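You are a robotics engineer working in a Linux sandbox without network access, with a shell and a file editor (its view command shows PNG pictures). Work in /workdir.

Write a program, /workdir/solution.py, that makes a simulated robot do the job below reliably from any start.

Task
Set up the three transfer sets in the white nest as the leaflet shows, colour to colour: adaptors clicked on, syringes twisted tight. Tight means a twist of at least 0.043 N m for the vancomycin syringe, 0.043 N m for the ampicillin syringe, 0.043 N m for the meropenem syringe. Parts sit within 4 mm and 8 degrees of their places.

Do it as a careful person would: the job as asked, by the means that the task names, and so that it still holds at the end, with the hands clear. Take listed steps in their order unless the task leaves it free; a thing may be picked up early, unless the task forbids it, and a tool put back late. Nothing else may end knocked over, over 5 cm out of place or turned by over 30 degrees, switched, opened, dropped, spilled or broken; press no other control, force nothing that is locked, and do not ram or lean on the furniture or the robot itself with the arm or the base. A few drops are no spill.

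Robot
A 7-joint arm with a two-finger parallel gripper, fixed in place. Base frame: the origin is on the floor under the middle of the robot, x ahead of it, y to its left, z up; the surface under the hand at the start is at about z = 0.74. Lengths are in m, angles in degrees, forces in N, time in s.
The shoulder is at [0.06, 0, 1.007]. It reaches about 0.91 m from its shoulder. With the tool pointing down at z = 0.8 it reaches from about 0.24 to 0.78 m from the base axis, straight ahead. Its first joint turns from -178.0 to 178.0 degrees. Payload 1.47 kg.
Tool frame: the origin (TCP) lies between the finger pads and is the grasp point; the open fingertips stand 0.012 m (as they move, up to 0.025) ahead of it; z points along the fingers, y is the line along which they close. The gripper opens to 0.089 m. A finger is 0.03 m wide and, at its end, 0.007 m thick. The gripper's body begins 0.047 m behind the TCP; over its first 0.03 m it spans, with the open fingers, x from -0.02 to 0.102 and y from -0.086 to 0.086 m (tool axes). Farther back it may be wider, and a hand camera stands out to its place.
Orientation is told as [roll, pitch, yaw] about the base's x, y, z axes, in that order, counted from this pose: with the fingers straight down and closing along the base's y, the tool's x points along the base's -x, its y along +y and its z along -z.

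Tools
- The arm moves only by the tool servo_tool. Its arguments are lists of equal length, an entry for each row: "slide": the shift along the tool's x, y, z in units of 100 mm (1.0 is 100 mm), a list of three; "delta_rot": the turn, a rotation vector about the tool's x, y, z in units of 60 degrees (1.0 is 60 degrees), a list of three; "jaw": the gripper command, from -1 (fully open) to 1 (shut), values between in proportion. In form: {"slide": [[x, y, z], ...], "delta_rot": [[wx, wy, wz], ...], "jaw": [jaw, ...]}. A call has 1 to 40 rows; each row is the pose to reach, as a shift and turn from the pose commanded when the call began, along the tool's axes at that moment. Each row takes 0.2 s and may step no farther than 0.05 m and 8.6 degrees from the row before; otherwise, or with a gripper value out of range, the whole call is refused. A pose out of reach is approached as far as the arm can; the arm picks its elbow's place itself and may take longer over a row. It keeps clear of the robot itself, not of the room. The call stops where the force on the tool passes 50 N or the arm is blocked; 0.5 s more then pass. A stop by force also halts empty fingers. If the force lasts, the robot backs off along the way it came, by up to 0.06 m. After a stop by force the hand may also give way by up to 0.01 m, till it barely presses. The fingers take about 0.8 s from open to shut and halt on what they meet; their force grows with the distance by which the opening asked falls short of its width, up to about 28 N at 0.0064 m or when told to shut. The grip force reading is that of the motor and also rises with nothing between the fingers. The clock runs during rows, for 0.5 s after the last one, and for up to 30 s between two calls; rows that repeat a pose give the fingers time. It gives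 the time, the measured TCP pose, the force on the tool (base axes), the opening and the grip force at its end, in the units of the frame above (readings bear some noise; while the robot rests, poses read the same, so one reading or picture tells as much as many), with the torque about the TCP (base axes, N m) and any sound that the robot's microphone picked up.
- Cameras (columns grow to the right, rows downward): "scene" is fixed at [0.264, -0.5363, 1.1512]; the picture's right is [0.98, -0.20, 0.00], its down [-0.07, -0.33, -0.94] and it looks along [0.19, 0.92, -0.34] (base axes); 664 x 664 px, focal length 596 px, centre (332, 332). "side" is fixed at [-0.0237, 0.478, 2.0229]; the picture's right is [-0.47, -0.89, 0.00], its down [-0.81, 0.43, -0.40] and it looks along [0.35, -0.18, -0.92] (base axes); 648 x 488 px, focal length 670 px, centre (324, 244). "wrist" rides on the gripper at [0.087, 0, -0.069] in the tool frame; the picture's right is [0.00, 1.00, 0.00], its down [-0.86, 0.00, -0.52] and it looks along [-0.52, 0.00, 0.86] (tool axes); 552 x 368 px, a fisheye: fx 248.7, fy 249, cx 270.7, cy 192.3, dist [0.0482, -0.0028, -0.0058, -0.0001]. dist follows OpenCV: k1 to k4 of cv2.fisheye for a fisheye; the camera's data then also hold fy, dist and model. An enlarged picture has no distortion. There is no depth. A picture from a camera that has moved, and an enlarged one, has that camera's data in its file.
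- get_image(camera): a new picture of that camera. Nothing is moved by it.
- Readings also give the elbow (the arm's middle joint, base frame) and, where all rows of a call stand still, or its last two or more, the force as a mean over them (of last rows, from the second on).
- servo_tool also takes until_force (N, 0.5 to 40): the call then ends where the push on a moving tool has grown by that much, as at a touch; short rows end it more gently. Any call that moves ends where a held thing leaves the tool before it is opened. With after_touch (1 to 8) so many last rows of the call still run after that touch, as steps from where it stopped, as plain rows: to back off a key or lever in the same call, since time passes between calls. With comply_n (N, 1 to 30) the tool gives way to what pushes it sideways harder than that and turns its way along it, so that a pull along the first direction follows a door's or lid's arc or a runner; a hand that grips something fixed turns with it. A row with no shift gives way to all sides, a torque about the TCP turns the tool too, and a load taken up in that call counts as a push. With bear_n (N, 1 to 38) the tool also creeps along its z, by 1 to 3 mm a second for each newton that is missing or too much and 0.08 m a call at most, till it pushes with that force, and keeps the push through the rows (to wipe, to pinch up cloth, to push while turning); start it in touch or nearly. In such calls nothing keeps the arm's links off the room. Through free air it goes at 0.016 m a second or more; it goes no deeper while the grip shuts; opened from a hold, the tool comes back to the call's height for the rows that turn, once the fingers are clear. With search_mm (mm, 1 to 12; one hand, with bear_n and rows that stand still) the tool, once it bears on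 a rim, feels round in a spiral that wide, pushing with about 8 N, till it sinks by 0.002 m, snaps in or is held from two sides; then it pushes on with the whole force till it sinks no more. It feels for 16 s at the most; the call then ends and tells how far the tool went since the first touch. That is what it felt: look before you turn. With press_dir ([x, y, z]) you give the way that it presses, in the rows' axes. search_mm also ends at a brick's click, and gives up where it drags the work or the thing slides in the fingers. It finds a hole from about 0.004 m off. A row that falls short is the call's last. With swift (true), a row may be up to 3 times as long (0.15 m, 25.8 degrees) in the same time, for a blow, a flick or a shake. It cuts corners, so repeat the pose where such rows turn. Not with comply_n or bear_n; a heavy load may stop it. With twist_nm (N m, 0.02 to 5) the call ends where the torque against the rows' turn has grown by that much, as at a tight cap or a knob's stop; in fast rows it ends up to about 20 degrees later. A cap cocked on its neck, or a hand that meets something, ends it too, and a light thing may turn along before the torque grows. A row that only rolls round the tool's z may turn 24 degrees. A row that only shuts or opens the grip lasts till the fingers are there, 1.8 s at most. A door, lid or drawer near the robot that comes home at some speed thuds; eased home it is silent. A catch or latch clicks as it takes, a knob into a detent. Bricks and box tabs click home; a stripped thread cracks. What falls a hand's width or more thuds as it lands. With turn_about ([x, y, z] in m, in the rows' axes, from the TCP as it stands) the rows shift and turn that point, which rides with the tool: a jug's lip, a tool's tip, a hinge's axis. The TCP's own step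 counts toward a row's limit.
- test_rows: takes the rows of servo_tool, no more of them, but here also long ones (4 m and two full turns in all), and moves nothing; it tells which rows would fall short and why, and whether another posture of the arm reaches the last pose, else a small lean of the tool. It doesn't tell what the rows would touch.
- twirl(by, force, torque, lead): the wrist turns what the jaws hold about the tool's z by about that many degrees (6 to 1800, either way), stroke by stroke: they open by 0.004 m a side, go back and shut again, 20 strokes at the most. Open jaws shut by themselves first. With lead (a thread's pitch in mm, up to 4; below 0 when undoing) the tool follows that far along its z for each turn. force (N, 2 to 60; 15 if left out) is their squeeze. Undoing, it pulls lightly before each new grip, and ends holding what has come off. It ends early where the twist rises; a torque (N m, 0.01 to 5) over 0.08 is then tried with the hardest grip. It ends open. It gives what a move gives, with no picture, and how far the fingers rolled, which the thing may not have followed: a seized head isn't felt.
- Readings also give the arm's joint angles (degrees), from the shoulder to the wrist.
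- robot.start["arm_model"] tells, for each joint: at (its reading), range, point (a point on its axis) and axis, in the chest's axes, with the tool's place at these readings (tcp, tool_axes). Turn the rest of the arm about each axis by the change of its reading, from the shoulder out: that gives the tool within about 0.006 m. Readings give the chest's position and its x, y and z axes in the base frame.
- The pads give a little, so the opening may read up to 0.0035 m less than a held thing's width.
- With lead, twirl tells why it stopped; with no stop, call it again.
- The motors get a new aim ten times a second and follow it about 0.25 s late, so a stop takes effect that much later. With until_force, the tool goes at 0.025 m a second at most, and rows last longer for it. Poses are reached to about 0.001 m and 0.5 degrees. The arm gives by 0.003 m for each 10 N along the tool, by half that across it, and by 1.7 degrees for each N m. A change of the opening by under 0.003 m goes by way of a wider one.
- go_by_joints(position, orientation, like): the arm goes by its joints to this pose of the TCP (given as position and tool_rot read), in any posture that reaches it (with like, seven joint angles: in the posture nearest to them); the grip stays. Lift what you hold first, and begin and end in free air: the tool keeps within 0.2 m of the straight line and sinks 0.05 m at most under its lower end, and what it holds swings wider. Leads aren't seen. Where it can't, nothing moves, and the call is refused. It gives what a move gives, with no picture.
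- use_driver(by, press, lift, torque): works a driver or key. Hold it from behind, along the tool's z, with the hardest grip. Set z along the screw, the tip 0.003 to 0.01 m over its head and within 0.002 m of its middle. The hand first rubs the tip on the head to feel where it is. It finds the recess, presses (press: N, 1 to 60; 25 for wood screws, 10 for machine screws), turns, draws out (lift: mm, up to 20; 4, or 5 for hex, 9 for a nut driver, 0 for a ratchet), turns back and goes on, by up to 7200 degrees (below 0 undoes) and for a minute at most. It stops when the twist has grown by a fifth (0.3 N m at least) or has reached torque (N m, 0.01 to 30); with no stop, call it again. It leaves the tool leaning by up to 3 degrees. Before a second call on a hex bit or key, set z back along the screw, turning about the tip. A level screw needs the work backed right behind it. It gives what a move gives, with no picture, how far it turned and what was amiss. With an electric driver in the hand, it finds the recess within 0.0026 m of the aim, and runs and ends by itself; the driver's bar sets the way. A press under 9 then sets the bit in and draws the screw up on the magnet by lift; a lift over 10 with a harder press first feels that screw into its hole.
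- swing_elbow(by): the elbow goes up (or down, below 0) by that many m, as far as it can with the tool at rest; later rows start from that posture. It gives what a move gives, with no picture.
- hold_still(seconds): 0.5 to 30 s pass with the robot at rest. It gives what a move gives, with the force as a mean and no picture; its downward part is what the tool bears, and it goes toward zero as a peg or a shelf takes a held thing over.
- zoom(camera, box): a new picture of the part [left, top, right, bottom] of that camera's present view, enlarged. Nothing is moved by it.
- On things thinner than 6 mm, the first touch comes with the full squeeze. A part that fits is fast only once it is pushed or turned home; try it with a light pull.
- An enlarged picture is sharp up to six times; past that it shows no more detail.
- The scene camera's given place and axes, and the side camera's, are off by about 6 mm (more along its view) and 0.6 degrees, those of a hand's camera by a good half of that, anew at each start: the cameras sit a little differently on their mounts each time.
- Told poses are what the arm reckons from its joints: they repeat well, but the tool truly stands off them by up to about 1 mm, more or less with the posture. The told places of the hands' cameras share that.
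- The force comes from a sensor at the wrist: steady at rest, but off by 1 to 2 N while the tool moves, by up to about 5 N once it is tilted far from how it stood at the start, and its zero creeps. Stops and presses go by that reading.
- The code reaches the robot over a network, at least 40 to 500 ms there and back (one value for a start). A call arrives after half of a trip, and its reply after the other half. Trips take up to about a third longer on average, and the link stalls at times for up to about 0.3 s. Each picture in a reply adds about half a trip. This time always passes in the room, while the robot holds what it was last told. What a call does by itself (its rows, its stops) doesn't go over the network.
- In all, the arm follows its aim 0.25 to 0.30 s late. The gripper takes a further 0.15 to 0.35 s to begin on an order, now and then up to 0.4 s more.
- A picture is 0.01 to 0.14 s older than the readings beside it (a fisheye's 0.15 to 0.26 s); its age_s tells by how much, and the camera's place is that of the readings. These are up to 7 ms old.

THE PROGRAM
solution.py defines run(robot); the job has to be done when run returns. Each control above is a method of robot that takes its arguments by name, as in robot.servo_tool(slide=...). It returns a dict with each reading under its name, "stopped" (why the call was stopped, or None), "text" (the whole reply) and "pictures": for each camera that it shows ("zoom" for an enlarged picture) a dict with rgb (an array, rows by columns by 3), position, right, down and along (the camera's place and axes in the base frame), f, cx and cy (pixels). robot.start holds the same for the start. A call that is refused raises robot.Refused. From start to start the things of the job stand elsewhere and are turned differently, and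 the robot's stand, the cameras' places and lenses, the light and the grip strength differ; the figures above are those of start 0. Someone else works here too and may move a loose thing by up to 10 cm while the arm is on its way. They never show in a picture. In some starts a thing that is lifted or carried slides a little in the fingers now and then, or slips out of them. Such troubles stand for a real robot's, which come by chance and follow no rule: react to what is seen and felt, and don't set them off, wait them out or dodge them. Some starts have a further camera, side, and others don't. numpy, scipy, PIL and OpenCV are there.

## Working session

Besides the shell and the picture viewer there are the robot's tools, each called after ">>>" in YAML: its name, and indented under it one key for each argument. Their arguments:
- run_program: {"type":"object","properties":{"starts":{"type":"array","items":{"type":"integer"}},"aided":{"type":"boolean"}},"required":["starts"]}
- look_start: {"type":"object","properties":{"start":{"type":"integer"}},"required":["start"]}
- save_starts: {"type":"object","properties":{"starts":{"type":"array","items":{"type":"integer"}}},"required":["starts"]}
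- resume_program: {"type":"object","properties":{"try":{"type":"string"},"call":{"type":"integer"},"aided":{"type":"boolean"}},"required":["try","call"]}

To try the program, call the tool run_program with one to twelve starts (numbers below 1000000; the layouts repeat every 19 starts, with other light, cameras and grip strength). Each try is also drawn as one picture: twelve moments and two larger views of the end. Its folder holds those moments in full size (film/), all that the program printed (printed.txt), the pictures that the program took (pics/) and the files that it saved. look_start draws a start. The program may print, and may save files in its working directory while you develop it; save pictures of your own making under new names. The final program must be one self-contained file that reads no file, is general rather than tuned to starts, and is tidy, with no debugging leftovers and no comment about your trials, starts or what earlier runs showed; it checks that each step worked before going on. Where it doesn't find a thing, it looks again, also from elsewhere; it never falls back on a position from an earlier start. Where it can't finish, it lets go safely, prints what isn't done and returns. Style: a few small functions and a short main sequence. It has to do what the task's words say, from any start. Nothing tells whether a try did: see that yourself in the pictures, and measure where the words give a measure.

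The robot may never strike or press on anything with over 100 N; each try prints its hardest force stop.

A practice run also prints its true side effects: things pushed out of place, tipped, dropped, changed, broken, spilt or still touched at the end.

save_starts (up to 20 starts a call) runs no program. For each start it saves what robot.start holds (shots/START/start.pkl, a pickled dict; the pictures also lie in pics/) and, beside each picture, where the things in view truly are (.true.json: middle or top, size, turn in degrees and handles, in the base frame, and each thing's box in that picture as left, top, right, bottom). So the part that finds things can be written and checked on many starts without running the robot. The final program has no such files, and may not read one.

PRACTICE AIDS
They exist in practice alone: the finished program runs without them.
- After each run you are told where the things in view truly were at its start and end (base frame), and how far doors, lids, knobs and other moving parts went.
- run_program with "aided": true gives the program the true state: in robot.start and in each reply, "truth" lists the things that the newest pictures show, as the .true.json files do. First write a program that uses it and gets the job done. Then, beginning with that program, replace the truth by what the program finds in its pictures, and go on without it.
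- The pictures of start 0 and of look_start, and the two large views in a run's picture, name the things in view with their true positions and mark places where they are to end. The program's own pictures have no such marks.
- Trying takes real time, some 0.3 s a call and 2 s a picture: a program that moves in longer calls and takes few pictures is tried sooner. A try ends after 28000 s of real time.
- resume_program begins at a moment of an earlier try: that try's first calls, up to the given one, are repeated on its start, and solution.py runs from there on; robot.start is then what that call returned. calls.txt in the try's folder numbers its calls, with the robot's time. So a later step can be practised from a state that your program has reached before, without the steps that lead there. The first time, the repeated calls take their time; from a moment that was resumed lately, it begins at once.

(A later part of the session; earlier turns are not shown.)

View /workdir/runs/002_start0/pics/001_zoom.png

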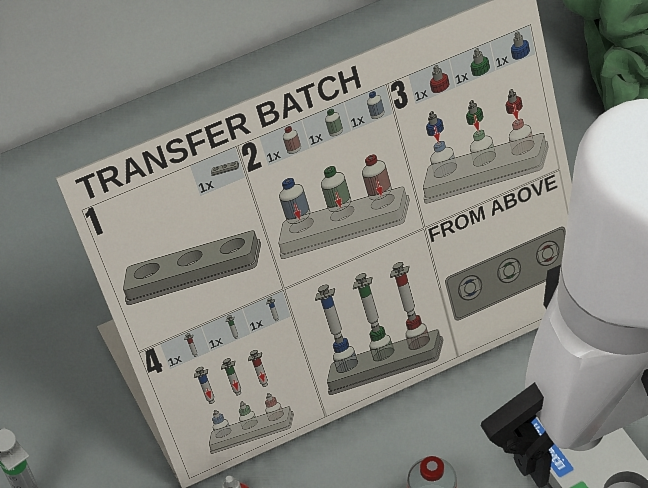

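View /workdir/runs/002_start0/pics/002_zoom.png

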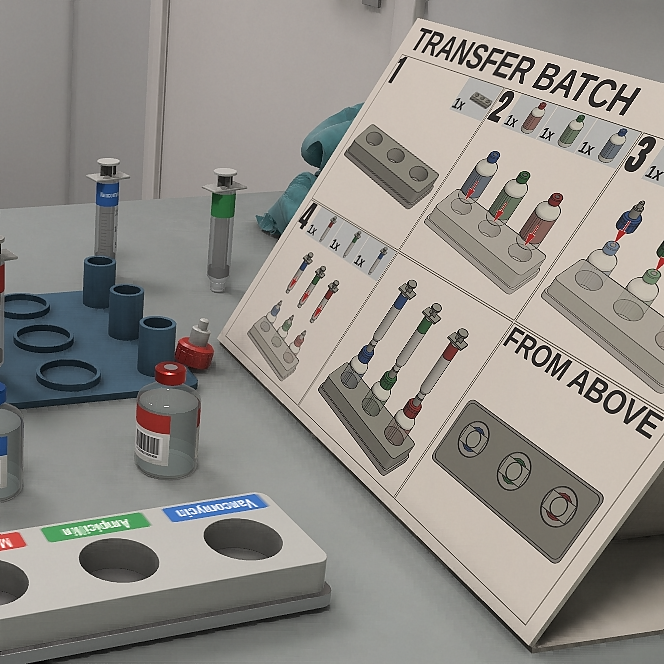

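View /workdir/runs/002_start0/pics/004_zoom.png

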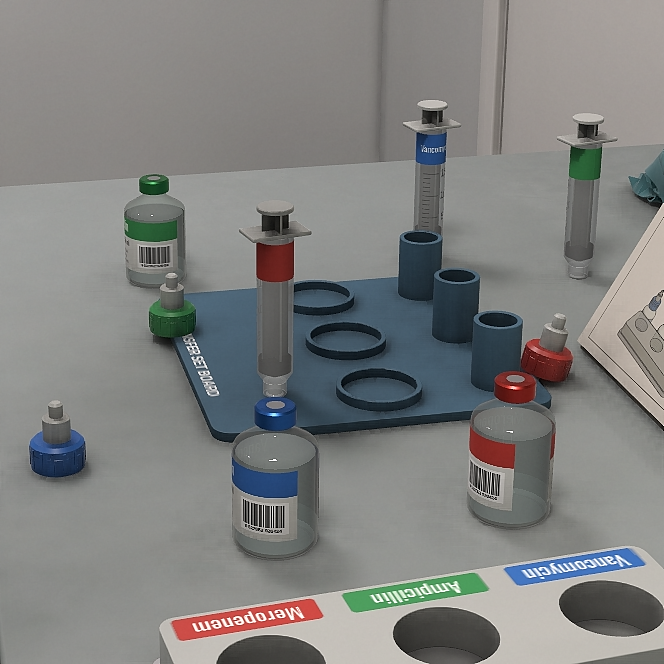

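View /workdir/runs/002_start0/pics/005_zoom.png

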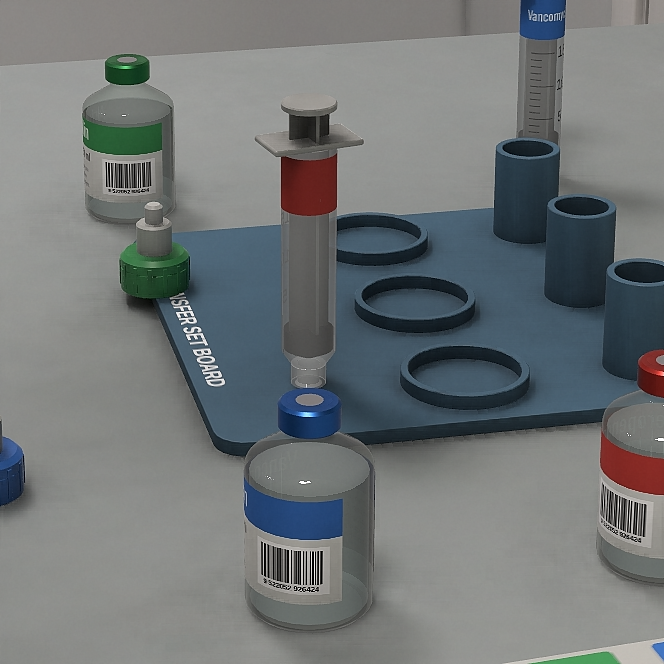

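View /workdir/runs/002_start0/pics/006_zoom.png

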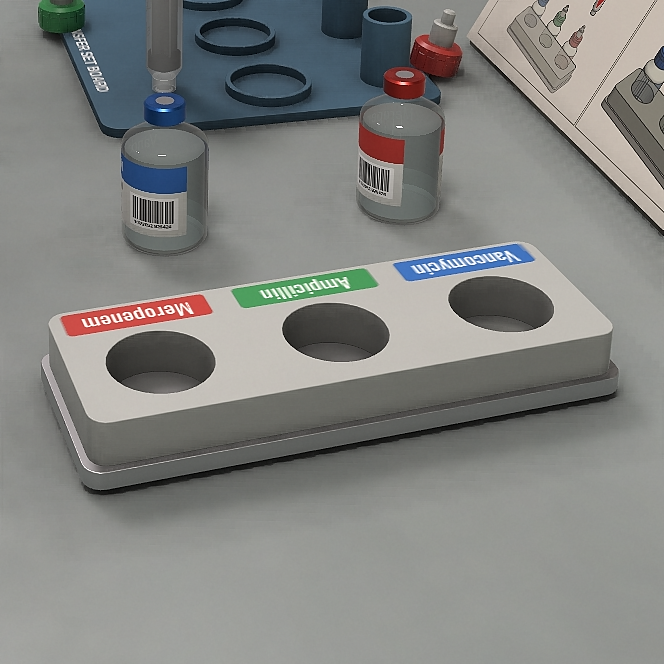

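```bash
cd /workdir; cat > /tmp/m.py <<'EOF'
import pickle, numpy as np, cv2, json, glob
ims=[];sc=[]
for s in range(19):
    d=pickle.load(open(f'shots/{s}/start.pkl','rb'))
    P=d['pictures']
    print(s, list(P), d['position'], d['tool_rot'], d['joint angles'], d['chest position'], {k:P[k]['rgb'].shape for k in P}, np.round(P['scene']['position'],2))
    T={}
    for f in glob.glob(f'shots/{s}/pics/*.true.json'):
        for t in json.load(open(f))['things']: T[t['name']]=t
    for n,t in sorted(T.items()): print('    ',n,t['centre'],t['size'],t['yaw'],t['tilt'],t['foot_top_z'])
    ims.append(cv2.resize(P['wrist']['rgb'],(552,368)));sc.append(cv2.resize(P['scene']['rgb'],(500,500)))
ims.append(ims[0]*0);sc.append(sc[0]*0)
cv2.imwrite('/tmp/w1.png',np.vstack([np.hstack(ims[i:i+3]) for i in range(0,9,3)])[...,::-1])
cv2.imwrite('/tmp/w2.png',np.vstack([np.hstack(ims[i:i+3]) for i in range(9,18,3)])[...,::-1])
cv2.imwrite('/tmp/s1.png',np.vstack([np.hstack(sc[i:i+3]) for i in range(0,9,3)])[...,::-1])
cv2.imwrite('/tmp/s2.png',np.vstack([np.hstack(sc[i:i+3]) for i in range(9,18,3)])[...,::-1])
EOF
python3 /tmp/m.py
```

```text
0 ['scene', 'wrist', 'side'] [0.3901, 0.1286, 1.0972] [-0.1, 0.0, 0.0] [74.2, -32.8, -38.0, 117.7, -19.5, 89.3, -138.8] [0.0001, 0.0001, 1.007] {'scene': (664, 664, 3), 'wrist': (368, 552, 3), 'side': (488, 648, 3)} [ 0.26 -0.54  1.15]
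     ampicillin syringe [0.717, 0.473, 0.797] [0.036, 0.021, 0.114] -167.0 0 [0.74, 0.854]
     blue vial adaptor [0.333, 0.262, 0.758] [0.029, 0.029, 0.037] -158.0 0 [0.74, 0.777]
     green vial adaptor [0.422, 0.423, 0.764] [0.029, 0.029, 0.037] 21.0 0 [0.746, 0.783]
     meropenem syringe [0.464, 0.314, 0.803] [0.036, 0.021, 0.114] -169.0 0 [0.746, 0.86]
     open ampicillin vial [0.428, 0.531, 0.776] [0.042, 0.042, 0.073] -113.0 0 [0.74, 0.813]
     open meropenem vial [0.551, 0.163, 0.776] [0.042, 0.042, 0.073] -167.0 0 [0.74, 0.813]
     open vancomycin vial [0.429, 0.159, 0.776] [0.042, 0.042, 0.073] -133.0 0 [0.74, 0.813]
     red vial adaptor [0.634, 0.315, 0.761] [0.029, 0.029, 0.037] 115.0 14 [0.739, 0.784]
     vancomycin syringe [0.625, 0.53, 0.797] [0.036, 0.021, 0.114] 11.0 0 [0.74, 0.854]
     vial nest [0.468, 0.022, 0.755] [0.23, 0.084, 0.031] -176.0 0 [0.74, 0.771]
1 ['scene', 'wrist', 'side'] [0.4392, -0.1456, 1.0401] [0.2, 0.0, -0.1] [-46.1, -15.3, 22.1, 119.5, 6.0, 74.9, 153.8] [-0.0002, 0.0, 1.007] {'scene': (664, 664, 3), 'wrist': (368, 552, 3), 'side': (488, 648, 3)} [ 0.77 -0.62  1.18]
     ampicillin syringe [0.398, 0.402, 0.797] [0.036, 0.021, 0.114] 43.0 0 [0.74, 0.854]
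     blue vial adaptor [0.461, 0.419, 0.758] [0.029, 0.029, 0.037] -135.0 0 [0.74, 0.777]
     green vial adaptor [0.61, 0.447, 0.758] [0.029, 0.029, 0.037] 99.0 0 [0.74, 0.777]
     meropenem syringe [0.513, 0.378, 0.797] [0.036, 0.021, 0.114] 19.0 0 [0.74, 0.854]
     open ampicillin vial [0.567, 0.092, 0.776] [0.042, 0.042, 0.073] 103.0 0 [0.74, 0.813]
     open meropenem vial [0.355, 0.243, 0.782] [0.042, 0.042, 0.073] 65.0 0 [0.746, 0.819]
     open vancomycin vial [0.406, 0.124, 0.776] [0.042, 0.042, 0.073] -52.0 0 [0.74, 0.813]
     red vial adaptor [0.525, -0.02, 0.758] [0.029, 0.029, 0.037] -158.0 0 [0.74, 0.777]
     vancomycin syringe [0.447, 0.083, 0.797] [0.036, 0.021, 0.114] 20.0 0 [0.74, 0.854]
     vial nest [0.728, 0.012, 0.755] [0.23, 0.084, 0.031] -101.0 0 [0.74, 0.771]
2 ['scene', 'wrist', 'side'] [0.3904, 0.0275, 1.0879] [0.0, 0.0, 0.0] [74.5, -47.7, -43.7, 121.4, -30.9, 96.1, -141.9] [0.0002, -0.0002, 1.007] {'scene': (664, 664, 3), 'wrist': (368, 552, 3), 'side': (488, 648, 3)} [ 0.14 -1.17  1.41]
     ampicillin syringe [0.514, 0.207, 0.797] [0.036, 0.021, 0.114] -42.0 0 [0.74, 0.854]
     blue vial adaptor [0.383, 0.128, 0.758] [0.029, 0.029, 0.037] 87.0 0 [0.74, 0.777]
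     green vial adaptor [0.561, 0.005, 0.764] [0.029, 0.029, 0.037] -23.0 0 [0.746, 0.783]
     meropenem syringe [0.402, -0.192, 0.797] [0.036, 0.021, 0.114] 133.0 0 [0.74, 0.854]
     open ampicillin vial [0.741, 0.082, 0.776] [0.042, 0.042, 0.073] 124.0 0 [0.74, 0.813]
     open meropenem vial [0.497, -0.126, 0.776] [0.042, 0.042, 0.073] -178.0 0 [0.74, 0.813]
     open vancomycin vial [0.426, 0.189, 0.776] [0.042, 0.042, 0.073] -98.0 0 [0.74, 0.813]
     red vial adaptor [0.467, 0.054, 0.764] [0.029, 0.029, 0.037] -84.0 0 [0.746, 0.783]
     transfer set board [0.52, 0.025, 0.763] [0.215, 0.2, 0.046] -90.0 0 [0.74, 0.786]
     vancomycin syringe [0.638, -0.011, 0.797] [0.036, 0.021, 0.114] 146.0 0 [0.74, 0.854]
     vial nest [0.559, -0.311, 0.755] [0.23, 0.084, 0.031] -119.0 0 [0.74, 0.771]
3 ['scene', 'wrist', 'side'] [0.4745, 0.0922, 0.9906] [0.0, 0.1, 0.0] [94.2, -33.8, -68.2, 121.3, -32.2, 75.2, -141.0] [0.0001, -0.0, 1.007] {'scene': (664, 664, 3), 'wrist': (368, 552, 3), 'side': (488, 648, 3)} [-0.54  0.64  1.12]
     ampicillin syringe [0.235, 0.364, 0.797] [0.036, 0.021, 0.114] -92.0 0 [0.74, 0.854]
     blue vial adaptor [0.146, 0.418, 0.758] [0.029, 0.029, 0.037] -114.0 0 [0.74, 0.777]
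     green vial adaptor [0.08, 0.544, 0.758] [0.029, 0.029, 0.037] -145.0 0 [0.74, 0.777]
     meropenem syringe [0.187, 0.511, 0.803] [0.036, 0.021, 0.114] -102.0 0 [0.746, 0.86]
     open ampicillin vial [0.362, 0.606, 0.78] [0.042, 0.042, 0.073] -100.0 13 [0.738, 0.822]
     open meropenem vial [0.182, 0.754, 0.779] [0.042, 0.042, 0.073] 118.0 10 [0.739, 0.819]
     open vancomycin vial [0.307, 0.806, 0.776] [0.042, 0.042, 0.073] -178.0 0 [0.74, 0.813]
     red vial adaptor [0.279, 0.418, 0.758] [0.029, 0.029, 0.037] 148.0 0 [0.74, 0.777]
     vancomycin syringe [0.407, 0.56, 0.797] [0.036, 0.021, 0.114] 172.0 0 [0.74, 0.854]
     vial nest [0.491, 0.406, 0.755] [0.23, 0.084, 0.031] 135.0 0 [0.74, 0.771]
4 ['scene', 'wrist', 'side'] [0.2254, 0.3961, 1.0449] [0.0, 0.0, 0.0] [67.0, -9.7, 0.3, 114.6, 0.1, 75.1, -112.7] [0.0001, -0.0, 1.0071] {'scene': (664, 664, 3), 'wrist': (368, 552, 3), 'side': (488, 648, 3)} [ 0.47 -0.65  1.1 ]
     ampicillin syringe [0.489, 0.501, 0.797] [0.036, 0.021, 0.114] -109.0 0 [0.74, 0.854]
     blue vial adaptor [0.484, 0.417, 0.758] [0.029, 0.029, 0.037] 154.0 0 [0.74, 0.777]
     green vial adaptor [0.362, 0.515, 0.758] [0.029, 0.029, 0.037] -91.0 0 [0.74, 0.777]
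     meropenem syringe [0.279, 0.338, 0.797] [0.036, 0.021, 0.114] -136.0 0 [0.74, 0.854]
     open ampicillin vial [0.242, 0.39, 0.776] [0.042, 0.042, 0.073] 142.0 0 [0.74, 0.813]
     open meropenem vial [0.381, 0.279, 0.782] [0.042, 0.042, 0.073] 148.0 0 [0.746, 0.819]
     open vancomycin vial [0.281, 0.257, 0.776] [0.042, 0.042, 0.073] 73.0 0 [0.74, 0.813]
     red vial adaptor [0.649, 0.203, 0.758] [0.029, 0.029, 0.037] -78.0 0 [0.74, 0.777]
     transfer set board [0.421, 0.315, 0.763] [0.215, 0.2, 0.046] -45.0 0 [0.74, 0.786]
     vancomycin syringe [0.423, 0.094, 0.797] [0.036, 0.021, 0.114] -43.0 0 [0.74, 0.854]
     vial nest [0.634, 0.047, 0.755] [0.23, 0.084, 0.031] 122.0 0 [0.74, 0.771]
5 ['scene', 'wrist', 'side'] [0.3814, -0.0881, 1.085] [0.0, 0.0, 0.0] [-90.4, -51.5, 45.5, 121.2, 34.3, 98.4, 127.7] [-0.0001, 0.0002, 1.007] {'scene': (664, 664, 3), 'wrist': (368, 552, 3), 'side': (488, 648, 3)} [ 0.7  -0.56  1.17]
     ampicillin syringe [0.32, 0.211, 0.797] [0.036, 0.021, 0.114] -140.0 0 [0.74, 0.854]
     blue vial adaptor [0.383, 0.298, 0.764] [0.029, 0.029, 0.037] -47.0 0 [0.746, 0.783]
     green vial adaptor [0.542, 0.478, 0.758] [0.029, 0.029, 0.037] 40.0 0 [0.74, 0.777]
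     meropenem syringe [0.388, 0.515, 0.797] [0.036, 0.021, 0.114] -35.0 0 [0.74, 0.854]
     open ampicillin vial [0.298, 0.421, 0.776] [0.042, 0.042, 0.073] -25.0 0 [0.74, 0.813]
     open meropenem vial [0.231, 0.351, 0.776] [0.042, 0.042, 0.073] 30.0 0 [0.74, 0.813]
     open vancomycin vial [0.391, 0.144, 0.776] [0.042, 0.042, 0.073] 3.0 0 [0.74, 0.813]
     red vial adaptor [0.68, 0.175, 0.758] [0.029, 0.029, 0.037] -26.0 0 [0.74, 0.777]
     vancomycin syringe [0.646, 0.245, 0.797] [0.036, 0.021, 0.114] -71.0 0 [0.74, 0.854]
     vial nest [0.569, 0.077, 0.755] [0.23, 0.084, 0.031] -96.0 0 [0.74, 0.771]
6 ['scene', 'wrist', 'side'] [-0.022, 0.4762, 1.0102] [0.0, 0.0, 0.0] [99.5, 1.2, 0.3, 108.4, 0.0, 70.4, -80.3] [-0.0001, -0.0001, 1.007] {'scene': (664, 664, 3), 'wrist': (368, 552, 3), 'side': (488, 648, 3)} [ 0.49 -0.24  1.24]
     ampicillin syringe [0.144, 0.532, 0.797] [0.036, 0.021, 0.114] 18.0 0 [0.74, 0.854]
     blue vial adaptor [0.221, 0.476, 0.758] [0.029, 0.029, 0.037] 7.0 0 [0.74, 0.777]
     green vial adaptor [0.365, 0.578, 0.758] [0.029, 0.029, 0.037] 31.0 0 [0.74, 0.777]
     meropenem syringe [0.3, 0.625, 0.803] [0.036, 0.021, 0.114] -93.0 0 [0.746, 0.86]
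     open ampicillin vial [0.307, 0.449, 0.776] [0.042, 0.042, 0.073] -138.0 0 [0.74, 0.813]
     open meropenem vial [0.059, 0.777, 0.776] [0.042, 0.042, 0.073] 172.0 0 [0.74, 0.813]
     open vancomycin vial [0.21, 0.59, 0.782] [0.042, 0.042, 0.073] -102.0 0 [0.746, 0.819]
     red vial adaptor [0.151, 0.668, 0.764] [0.029, 0.029, 0.037] -35.0 0 [0.746, 0.783]
     transfer set board [0.209, 0.668, 0.763] [0.215, 0.2, 0.046] -45.0 0 [0.74, 0.786]
     vancomycin syringe [0.262, 0.544, 0.797] [0.036, 0.021, 0.114] 174.0 0 [0.74, 0.854]
     vial nest [0.433, 0.408, 0.755] [0.23, 0.084, 0.031] 59.0 0 [0.74, 0.771]
7 ['scene', 'wrist', 'side'] [0.4439, 0.1309, 1.0075] [0.1, 0.0, 0.0] [93.8, -34.5, -61.1, 122.8, -30.5, 77.5, -135.0] [-0.0, -0.0001, 1.007] {'scene': (664, 664, 3), 'wrist': (368, 552, 3), 'side': (488, 648, 3)} [ 0.88 -0.48  1.05]
     ampicillin syringe [0.204, 0.353, 0.797] [0.036, 0.021, 0.114] 69.0 0 [0.74, 0.854]
     blue vial adaptor [0.504, 0.502, 0.758] [0.029, 0.029, 0.037] 144.0 0 [0.74, 0.777]
     green vial adaptor [0.453, 0.171, 0.761] [0.029, 0.029, 0.037] -129.0 13 [0.74, 0.783]
     meropenem syringe [0.274, 0.406, 0.797] [0.036, 0.021, 0.114] 106.0 0 [0.74, 0.854]
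     open ampicillin vial [0.668, 0.213, 0.776] [0.042, 0.042, 0.073] 133.0 0 [0.74, 0.813]
     open meropenem vial [0.355, 0.482, 0.776] [0.042, 0.042, 0.073] 16.0 0 [0.74, 0.813]
     open vancomycin vial [0.715, 0.166, 0.776] [0.042, 0.042, 0.073] -47.0 0 [0.74, 0.813]
     red vial adaptor [0.329, 0.293, 0.764] [0.029, 0.029, 0.037] 13.0 0 [0.746, 0.783]
     transfer batch leaflet [0.756, 0.332, 0.873] [0.42, 0.193, 0.265] -45.0 0 [0.74, 1.005]
     transfer set board [0.421, 0.315, 0.763] [0.215, 0.2, 0.046] -45.0 0 [0.74, 0.786]
     vancomycin syringe [0.473, 0.55, 0.797] [0.036, 0.021, 0.114] 67.0 0 [0.74, 0.854]
     vial nest [0.603, 0.088, 0.755] [0.23, 0.084, 0.031] -71.0 0 [0.74, 0.771]
8 ['scene', 'wrist', 'side'] [0.4177, -0.1455, 1.0725] [0.0, 0.0, 0.0] [-28.6, -18.1, 5.4, 117.9, 1.7, 80.1, 156.2] [0.0001, 0.0001, 1.007] {'scene': (664, 664, 3), 'wrist': (368, 552, 3), 'side': (488, 648, 3)} [ 0.65 -0.71  1.18]
     ampicillin syringe [0.774, 0.063, 0.797] [0.036, 0.021, 0.114] -2.0 0 [0.74, 0.854]
     blue vial adaptor [0.552, 0.197, 0.764] [0.029, 0.029, 0.037] -138.0 0 [0.746, 0.783]
     green vial adaptor [0.531, 0.4, 0.758] [0.029, 0.029, 0.037] -142.0 0 [0.74, 0.777]
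     meropenem syringe [0.417, 0.277, 0.803] [0.036, 0.021, 0.114] -24.0 0 [0.746, 0.86]
     open ampicillin vial [0.446, 0.426, 0.776] [0.042, 0.042, 0.073] 170.0 0 [0.74, 0.813]
     open meropenem vial [0.356, 0.343, 0.776] [0.042, 0.042, 0.073] -164.0 0 [0.74, 0.813]
     open vancomycin vial [0.33, 0.183, 0.761] [0.042, 0.042, 0.073] -50.0 90 [0.736, 0.785]
     red vial adaptor [0.726, -0.03, 0.758] [0.029, 0.029, 0.037] 56.0 0 [0.74, 0.777]
     vancomycin syringe [0.486, 0.117, 0.803] [0.036, 0.021, 0.114] -57.0 0 [0.746, 0.86]
     vial nest [0.578, 0.062, 0.755] [0.23, 0.084, 0.031] -140.0 0 [0.74, 0.771]
9 ['scene', 'wrist', 'side'] [0.4583, -0.0662, 1.0154] [0.0, 0.0, 0.0] [-96.6, -49.7, 62.9, 120.3, 42.8, 88.5, 133.6] [0.0002, 0.0001, 1.007] {'scene': (664, 664, 3), 'wrist': (368, 552, 3), 'side': (488, 648, 3)} [ 1.28 -1.21  1.51]
     ampicillin syringe [0.55, 0.386, 0.797] [0.036, 0.021, 0.114] 116.0 0 [0.74, 0.854]
     blue vial adaptor [0.52, 0.523, 0.758] [0.029, 0.029, 0.037] -23.0 0 [0.74, 0.777]
     green vial adaptor [0.277, 0.234, 0.758] [0.029, 0.029, 0.037] -112.0 0 [0.74, 0.777]
     meropenem syringe [0.452, 0.187, 0.803] [0.036, 0.021, 0.114] -61.0 0 [0.746, 0.86]
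     open ampicillin vial [0.497, 0.115, 0.782] [0.042, 0.042, 0.073] 53.0 0 [0.746, 0.819]
     open meropenem vial [0.509, 0.29, 0.782] [0.042, 0.042, 0.073] -55.0 0 [0.746, 0.819]
     open vancomycin vial [0.342, 0.343, 0.776] [0.042, 0.042, 0.073] 127.0 0 [0.74, 0.813]
     red vial adaptor [0.54, 0.066, 0.758] [0.029, 0.029, 0.037] 130.0 0 [0.74, 0.777]
     transfer set board [0.492, 0.244, 0.763] [0.215, 0.2, 0.046] -45.0 0 [0.74, 0.786]
     vancomycin syringe [0.664, 0.219, 0.797] [0.036, 0.021, 0.114] 113.0 0 [0.74, 0.854]
     vial nest [0.715, 0.017, 0.755] [0.23, 0.084, 0.031] -141.0 0 [0.74, 0.771]
10 ['scene', 'wrist', 'side'] [0.3679, 0.1346, 1.0013] [0.0, 0.0, 0.0] [62.3, -33.1, -31.8, 136.6, -17.5, 73.1, -139.9] [0.0, -0.0, 1.007] {'scene': (664, 664, 3), 'wrist': (368, 552, 3), 'side': (488, 648, 3)} [0.03 0.99 1.12]
     ampicillin syringe [0.406, 0.31, 0.797] [0.036, 0.021, 0.114] -66.0 0 [0.74, 0.854]
     blue vial adaptor [0.435, 0.366, 0.764] [0.029, 0.029, 0.037] 168.0 0 [0.746, 0.783]
     green vial adaptor [0.408, 0.463, 0.762] [0.029, 0.029, 0.037] -9.0 16 [0.739, 0.784]
     meropenem syringe [0.433, 0.517, 0.797] [0.036, 0.021, 0.114] 37.0 0 [0.74, 0.854]
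     open ampicillin vial [0.549, 0.498, 0.78] [0.042, 0.042, 0.073] 106.0 13 [0.738, 0.821]
     open meropenem vial [0.383, 0.367, 0.776] [0.042, 0.042, 0.073] -89.0 0 [0.74, 0.813]
     open vancomycin vial [0.444, 0.116, 0.776] [0.042, 0.042, 0.073] 109.0 0 [0.74, 0.813]
     red vial adaptor [0.638, 0.41, 0.758] [0.029, 0.029, 0.037] -51.0 0 [0.74, 0.777]
     transfer batch leaflet [0.763, 0.116, 0.873] [0.42, 0.193, 0.265] -89.0 0 [0.74, 1.005]
     transfer set board [0.52, 0.375, 0.763] [0.215, 0.2, 0.046] -90.0 0 [0.74, 0.786]
     vancomycin syringe [0.561, 0.436, 0.803] [0.036, 0.021, 0.114] -4.0 0 [0.746, 0.86]
     vial nest [0.565, 0.086, 0.755] [0.23, 0.084, 0.031] -104.0 0 [0.74, 0.771]
11 ['scene', 'wrist', 'side'] [-0.0384, 0.3696, 1.0518] [0.0, 0.0, 0.0] [104.7, -18.8, 0.2, 121.9, 0.1, 76.9, -75.1] [0.0, -0.0, 1.007] {'scene': (664, 664, 3), 'wrist': (368, 552, 3), 'side': (488, 648, 3)} [0.97 0.16 1.21]
     ampicillin syringe [0.264, 0.526, 0.803] [0.036, 0.021, 0.114] -5.0 0 [0.746, 0.86]
     blue vial adaptor [0.356, 0.56, 0.758] [0.029, 0.029, 0.037] 48.0 0 [0.74, 0.777]
     green vial adaptor [0.301, 0.409, 0.758] [0.029, 0.029, 0.037] 18.0 0 [0.74, 0.777]
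     meropenem syringe [-0.006, 0.6, 0.797] [0.036, 0.021, 0.114] 103.0 0 [0.74, 0.854]
     open ampicillin vial [0.081, 0.712, 0.776] [0.042, 0.042, 0.073] 36.0 0 [0.74, 0.813]
     open meropenem vial [0.018, 0.475, 0.776] [0.042, 0.042, 0.073] 31.0 0 [0.74, 0.813]
     open vancomycin vial [0.117, 0.366, 0.776] [0.042, 0.042, 0.073] 179.0 0 [0.74, 0.813]
     red vial adaptor [0.195, 0.433, 0.764] [0.029, 0.029, 0.037] -76.0 0 [0.746, 0.783]
     transfer set board [0.175, 0.52, 0.763] [0.215, 0.2, 0.046] 0.0 0 [0.74, 0.786]
     vancomycin syringe [0.013, 0.541, 0.797] [0.036, 0.021, 0.114] -180.0 0 [0.74, 0.854]
     vial nest [0.456, 0.408, 0.755] [0.23, 0.084, 0.031] 146.0 0 [0.74, 0.771]
12 ['scene', 'wrist', 'side'] [0.4538, -0.0915, 0.9997] [0.0, 0.0, 0.1] [-100.3, -50.4, 64.4, 122.3, 44.1, 86.6, 129.4] [0.0001, -0.0001, 1.007] {'scene': (664, 664, 3), 'wrist': (368, 552, 3), 'side': (488, 648, 3)} [0.33 1.09 1.19]
     ampicillin syringe [0.397, 0.292, 0.797] [0.036, 0.021, 0.114] 11.0 0 [0.74, 0.854]
     blue vial adaptor [0.423, 0.46, 0.758] [0.029, 0.029, 0.037] -65.0 0 [0.74, 0.777]
     green vial adaptor [0.554, 0.573, 0.758] [0.029, 0.029, 0.037] 142.0 0 [0.74, 0.777]
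     meropenem syringe [0.413, 0.349, 0.797] [0.036, 0.021, 0.114] 118.0 0 [0.74, 0.854]
     open ampicillin vial [0.631, 0.294, 0.779] [0.042, 0.042, 0.073] -164.0 9 [0.739, 0.819]
     open meropenem vial [0.658, 0.602, 0.776] [0.042, 0.042, 0.073] 112.0 0 [0.74, 0.813]
     open vancomycin vial [0.469, 0.191, 0.776] [0.042, 0.042, 0.073] 12.0 0 [0.74, 0.813]
     red vial adaptor [0.515, 0.367, 0.764] [0.029, 0.029, 0.037] 21.0 0 [0.746, 0.783]
     vancomycin syringe [0.569, 0.263, 0.797] [0.036, 0.021, 0.114] 97.0 0 [0.74, 0.854]
     vial nest [0.616, 0.088, 0.755] [0.23, 0.084, 0.031] -113.0 0 [0.74, 0.771]
13 ['scene', 'wrist', 'side'] [0.4444, 0.1298, 1.032] [0.0, -0.1, -0.1] [93.1, -34.1, -58.9, 119.4, -29.1, 81.1, -135.8] [0.0001, -0.0, 1.0071] {'scene': (664, 664, 3), 'wrist': (368, 552, 3), 'side': (488, 648, 3)} [ 0.89 -0.63  1.06]
     ampicillin syringe [0.334, 0.309, 0.797] [0.036, 0.021, 0.114] -157.0 0 [0.74, 0.854]
     blue vial adaptor [0.384, 0.162, 0.758] [0.029, 0.029, 0.037] 87.0 0 [0.74, 0.777]
     green vial adaptor [0.608, 0.385, 0.758] [0.029, 0.029, 0.037] -163.0 0 [0.74, 0.777]
     meropenem syringe [0.616, 0.327, 0.779] [0.036, 0.021, 0.114] 28.0 54 [0.729, 0.829]
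     open ampicillin vial [0.391, 0.379, 0.776] [0.042, 0.042, 0.073] 4.0 0 [0.74, 0.813]
     open meropenem vial [0.49, 0.153, 0.782] [0.042, 0.042, 0.073] -42.0 0 [0.746, 0.819]
     open vancomycin vial [0.441, 0.298, 0.782] [0.042, 0.042, 0.073] -127.0 0 [0.746, 0.819]
     red vial adaptor [0.541, 0.197, 0.764] [0.029, 0.029, 0.037] 7.0 0 [0.746, 0.783]
     transfer set board [0.491, 0.244, 0.763] [0.215, 0.2, 0.046] -45.0 0 [0.74, 0.786]
     vancomycin syringe [0.451, 0.425, 0.797] [0.036, 0.021, 0.114] 53.0 0 [0.74, 0.854]
     vial nest [0.691, 0.005, 0.755] [0.23, 0.084, 0.031] 123.0 0 [0.74, 0.771]
14 ['scene', 'wrist', 'side'] [-0.0739, 0.3947, 1.0572] [0.0, 0.0, 0.0] [108.0, -12.2, 0.6, 115.0, 0.2, 77.2, -71.4] [0.0002, -0.0, 1.0069] {'scene': (664, 664, 3), 'wrist': (368, 552, 3), 'side': (488, 648, 3)} [ 0.95 -0.07  1.11]
     ampicillin syringe [0.079, 0.335, 0.797] [0.036, 0.021, 0.114] 177.0 0 [0.74, 0.854]
     blue vial adaptor [0.317, 0.308, 0.758] [0.029, 0.029, 0.037] 156.0 0 [0.74, 0.777]
     green vial adaptor [-0.01, 0.611, 0.758] [0.029, 0.029, 0.037] 102.0 0 [0.74, 0.777]
     meropenem syringe [0.348, 0.561, 0.797] [0.036, 0.021, 0.114] -7.0 0 [0.74, 0.854]
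     open ampicillin vial [0.084, 0.729, 0.776] [0.042, 0.042, 0.073] 139.0 0 [0.74, 0.813]
     open meropenem vial [0.189, 0.329, 0.776] [0.042, 0.042, 0.073] 97.0 0 [0.74, 0.813]
     open vancomycin vial [0.003, 0.407, 0.78] [0.042, 0.042, 0.073] -134.0 13 [0.738, 0.822]
     red vial adaptor [0.272, 0.565, 0.758] [0.029, 0.029, 0.037] 128.0 0 [0.74, 0.777]
     transfer set board [0.125, 0.47, 0.763] [0.215, 0.2, 0.046] 0.0 0 [0.74, 0.786]
     vancomycin syringe [0.336, 0.432, 0.797] [0.036, 0.021, 0.114] -51.0 0 [0.74, 0.854]
     vial nest [0.497, 0.473, 0.755] [0.23, 0.084, 0.031] -121.0 0 [0.74, 0.771]
15 ['scene', 'wrist', 'side'] [0.4124, -0.1591, 1.0542] [0.0, 0.0, 0.1] [-30.7, -18.1, 5.4, 120.9, 1.7, 77.2, 154.0] [-0.0, -0.0001, 1.007] {'scene': (664, 664, 3), 'wrist': (368, 552, 3), 'side': (488, 648, 3)} [0.27 0.8  1.26]
     ampicillin syringe [0.623, 0.047, 0.754] [0.036, 0.021, 0.114] 107.0 85 [0.731, 0.777]
     blue vial adaptor [0.596, 0.015, 0.758] [0.029, 0.029, 0.037] -30.0 0 [0.74, 0.777]
     green vial adaptor [0.64, 0.406, 0.758] [0.029, 0.029, 0.037] 167.0 0 [0.74, 0.777]
     meropenem syringe [0.532, 0.23, 0.797] [0.036, 0.021, 0.114] -116.0 0 [0.74, 0.854]
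     open ampicillin vial [0.766, -0.069, 0.776] [0.042, 0.042, 0.073] 0.0 0 [0.74, 0.813]
     open meropenem vial [0.529, 0.302, 0.776] [0.042, 0.042, 0.073] 76.0 0 [0.74, 0.813]
     open vancomycin vial [0.6, -0.042, 0.776] [0.042, 0.042, 0.073] -108.0 0 [0.74, 0.813]
     red vial adaptor [0.765, 0.383, 0.758] [0.029, 0.029, 0.037] -59.0 0 [0.74, 0.777]
     vancomycin syringe [0.881, 0.294, 0.797] [0.036, 0.021, 0.114] 125.0 0 [0.74, 0.854]
     vial nest [0.69, -0.04, 0.755] [0.23, 0.084, 0.031] -90.0 0 [0.74, 0.771]
16 ['scene', 'wrist', 'side'] [0.4559, -0.0804, 1.0132] [0.0, 0.0, 0.1] [-97.0, -47.5, 63.1, 120.9, 41.2, 86.5, 133.0] [-0.0001, -0.0, 1.0071] {'scene': (664, 664, 3), 'wrist': (368, 552, 3), 'side': (488, 648, 3)} [ 0.63 -0.85  1.1 ]
     ampicillin syringe [0.403, 0.175, 0.797] [0.036, 0.021, 0.114] -120.0 0 [0.74, 0.854]
     blue vial adaptor [0.554, 0.323, 0.758] [0.029, 0.029, 0.037] -15.0 0 [0.74, 0.777]
     green vial adaptor [0.436, 0.558, 0.758] [0.029, 0.029, 0.037] -122.0 0 [0.74, 0.777]
     meropenem syringe [0.327, 0.275, 0.803] [0.036, 0.021, 0.114] -70.0 0 [0.746, 0.86]
     open ampicillin vial [0.495, 0.194, 0.776] [0.042, 0.042, 0.073] 143.0 0 [0.74, 0.813]
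     open meropenem vial [0.255, 0.409, 0.782] [0.042, 0.042, 0.073] -117.0 0 [0.746, 0.819]
     open vancomycin vial [0.466, 0.328, 0.78] [0.042, 0.042, 0.073] 163.0 13 [0.738, 0.822]
     red vial adaptor [0.358, 0.572, 0.758] [0.029, 0.029, 0.037] -13.0 0 [0.74, 0.777]
     vancomycin syringe [0.248, 0.499, 0.797] [0.036, 0.021, 0.114] -122.0 0 [0.74, 0.854]
     vial nest [0.597, 0.15, 0.755] [0.23, 0.084, 0.031] 35.0 0 [0.74, 0.771]
17 ['scene', 'wrist', 'side'] [0.1782, 0.4995, 0.9994] [0.1, 0.0, 0.0] [76.4, 7.2, 0.4, 103.0, -0.1, 69.8, -103.3] [-0.0001, -0.0001, 1.0071] {'scene': (664, 664, 3), 'wrist': (368, 552, 3), 'side': (488, 648, 3)} [ 0.14 -0.59  1.06]
     ampicillin syringe [0.408, 0.091, 0.797] [0.036, 0.021, 0.114] -11.0 0 [0.74, 0.854]
     blue vial adaptor [0.414, 0.471, 0.758] [0.029, 0.029, 0.037] 2.0 0 [0.74, 0.777]
     green vial adaptor [0.415, 0.153, 0.758] [0.029, 0.029, 0.037] -98.0 0 [0.74, 0.777]
     meropenem syringe [0.491, 0.335, 0.803] [0.036, 0.021, 0.114] -173.0 0 [0.746, 0.86]
     open ampicillin vial [0.404, 0.23, 0.78] [0.042, 0.042, 0.073] 59.0 13 [0.738, 0.822]
     open meropenem vial [0.601, 0.159, 0.761] [0.042, 0.042, 0.073] -169.0 90 [0.731, 0.79]
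     open vancomycin vial [0.361, 0.373, 0.776] [0.042, 0.042, 0.073] -45.0 0 [0.74, 0.813]
     red vial adaptor [0.586, 0.486, 0.758] [0.029, 0.029, 0.037] -105.0 0 [0.74, 0.777]
     vancomycin syringe [0.619, 0.076, 0.797] [0.036, 0.021, 0.114] 159.0 0 [0.74, 0.854]
     vial nest [0.522, -0.001, 0.755] [0.23, 0.084, 0.031] 97.0 0 [0.74, 0.771]
18 ['scene', 'wrist', 'side'] [0.0391, 0.5155, 1.0528] [0.0, 0.0, 0.0] [92.0, 7.2, 0.4, 94.1, 0.0, 78.6, -87.7] [0.0001, 0.0, 1.007] {'scene': (664, 664, 3), 'wrist': (368, 552, 3), 'side': (488, 648, 3)} [-0.58  0.64  1.26]
     ampicillin syringe [0.195, 0.78, 0.75] [0.036, 0.021, 0.114] -15.0 90 [0.74, 0.761]
     blue vial adaptor [0.246, 0.37, 0.758] [0.029, 0.029, 0.037] 6.0 0 [0.74, 0.777]
     green vial adaptor [0.208, 0.414, 0.758] [0.029, 0.029, 0.037] 108.0 0 [0.74, 0.777]
     meropenem syringe [0.023, 0.521, 0.797] [0.036, 0.021, 0.114] -165.0 0 [0.74, 0.854]
     open ampicillin vial [0.282, 0.501, 0.776] [0.042, 0.042, 0.073] 120.0 0 [0.74, 0.813]
     open meropenem vial [-0.032, 0.582, 0.776] [0.042, 0.042, 0.073] -158.0 0 [0.74, 0.813]
     open vancomycin vial [-0.014, 0.696, 0.776] [0.042, 0.042, 0.073] 169.0 0 [0.74, 0.813]
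     red vial adaptor [0.062, 0.482, 0.758] [0.029, 0.029, 0.037] 104.0 0 [0.74, 0.777]
     transfer set board [0.138, 0.597, 0.763] [0.215, 0.2, 0.046] -45.0 0 [0.74, 0.786]
     vancomycin syringe [0.116, 0.656, 0.804] [0.036, 0.021, 0.114] 40.0 0 [0.747, 0.862]
     vial nest [0.351, 0.326, 0.755] [0.23, 0.084, 0.031] -126.0 0 [0.74, 0.771]
```

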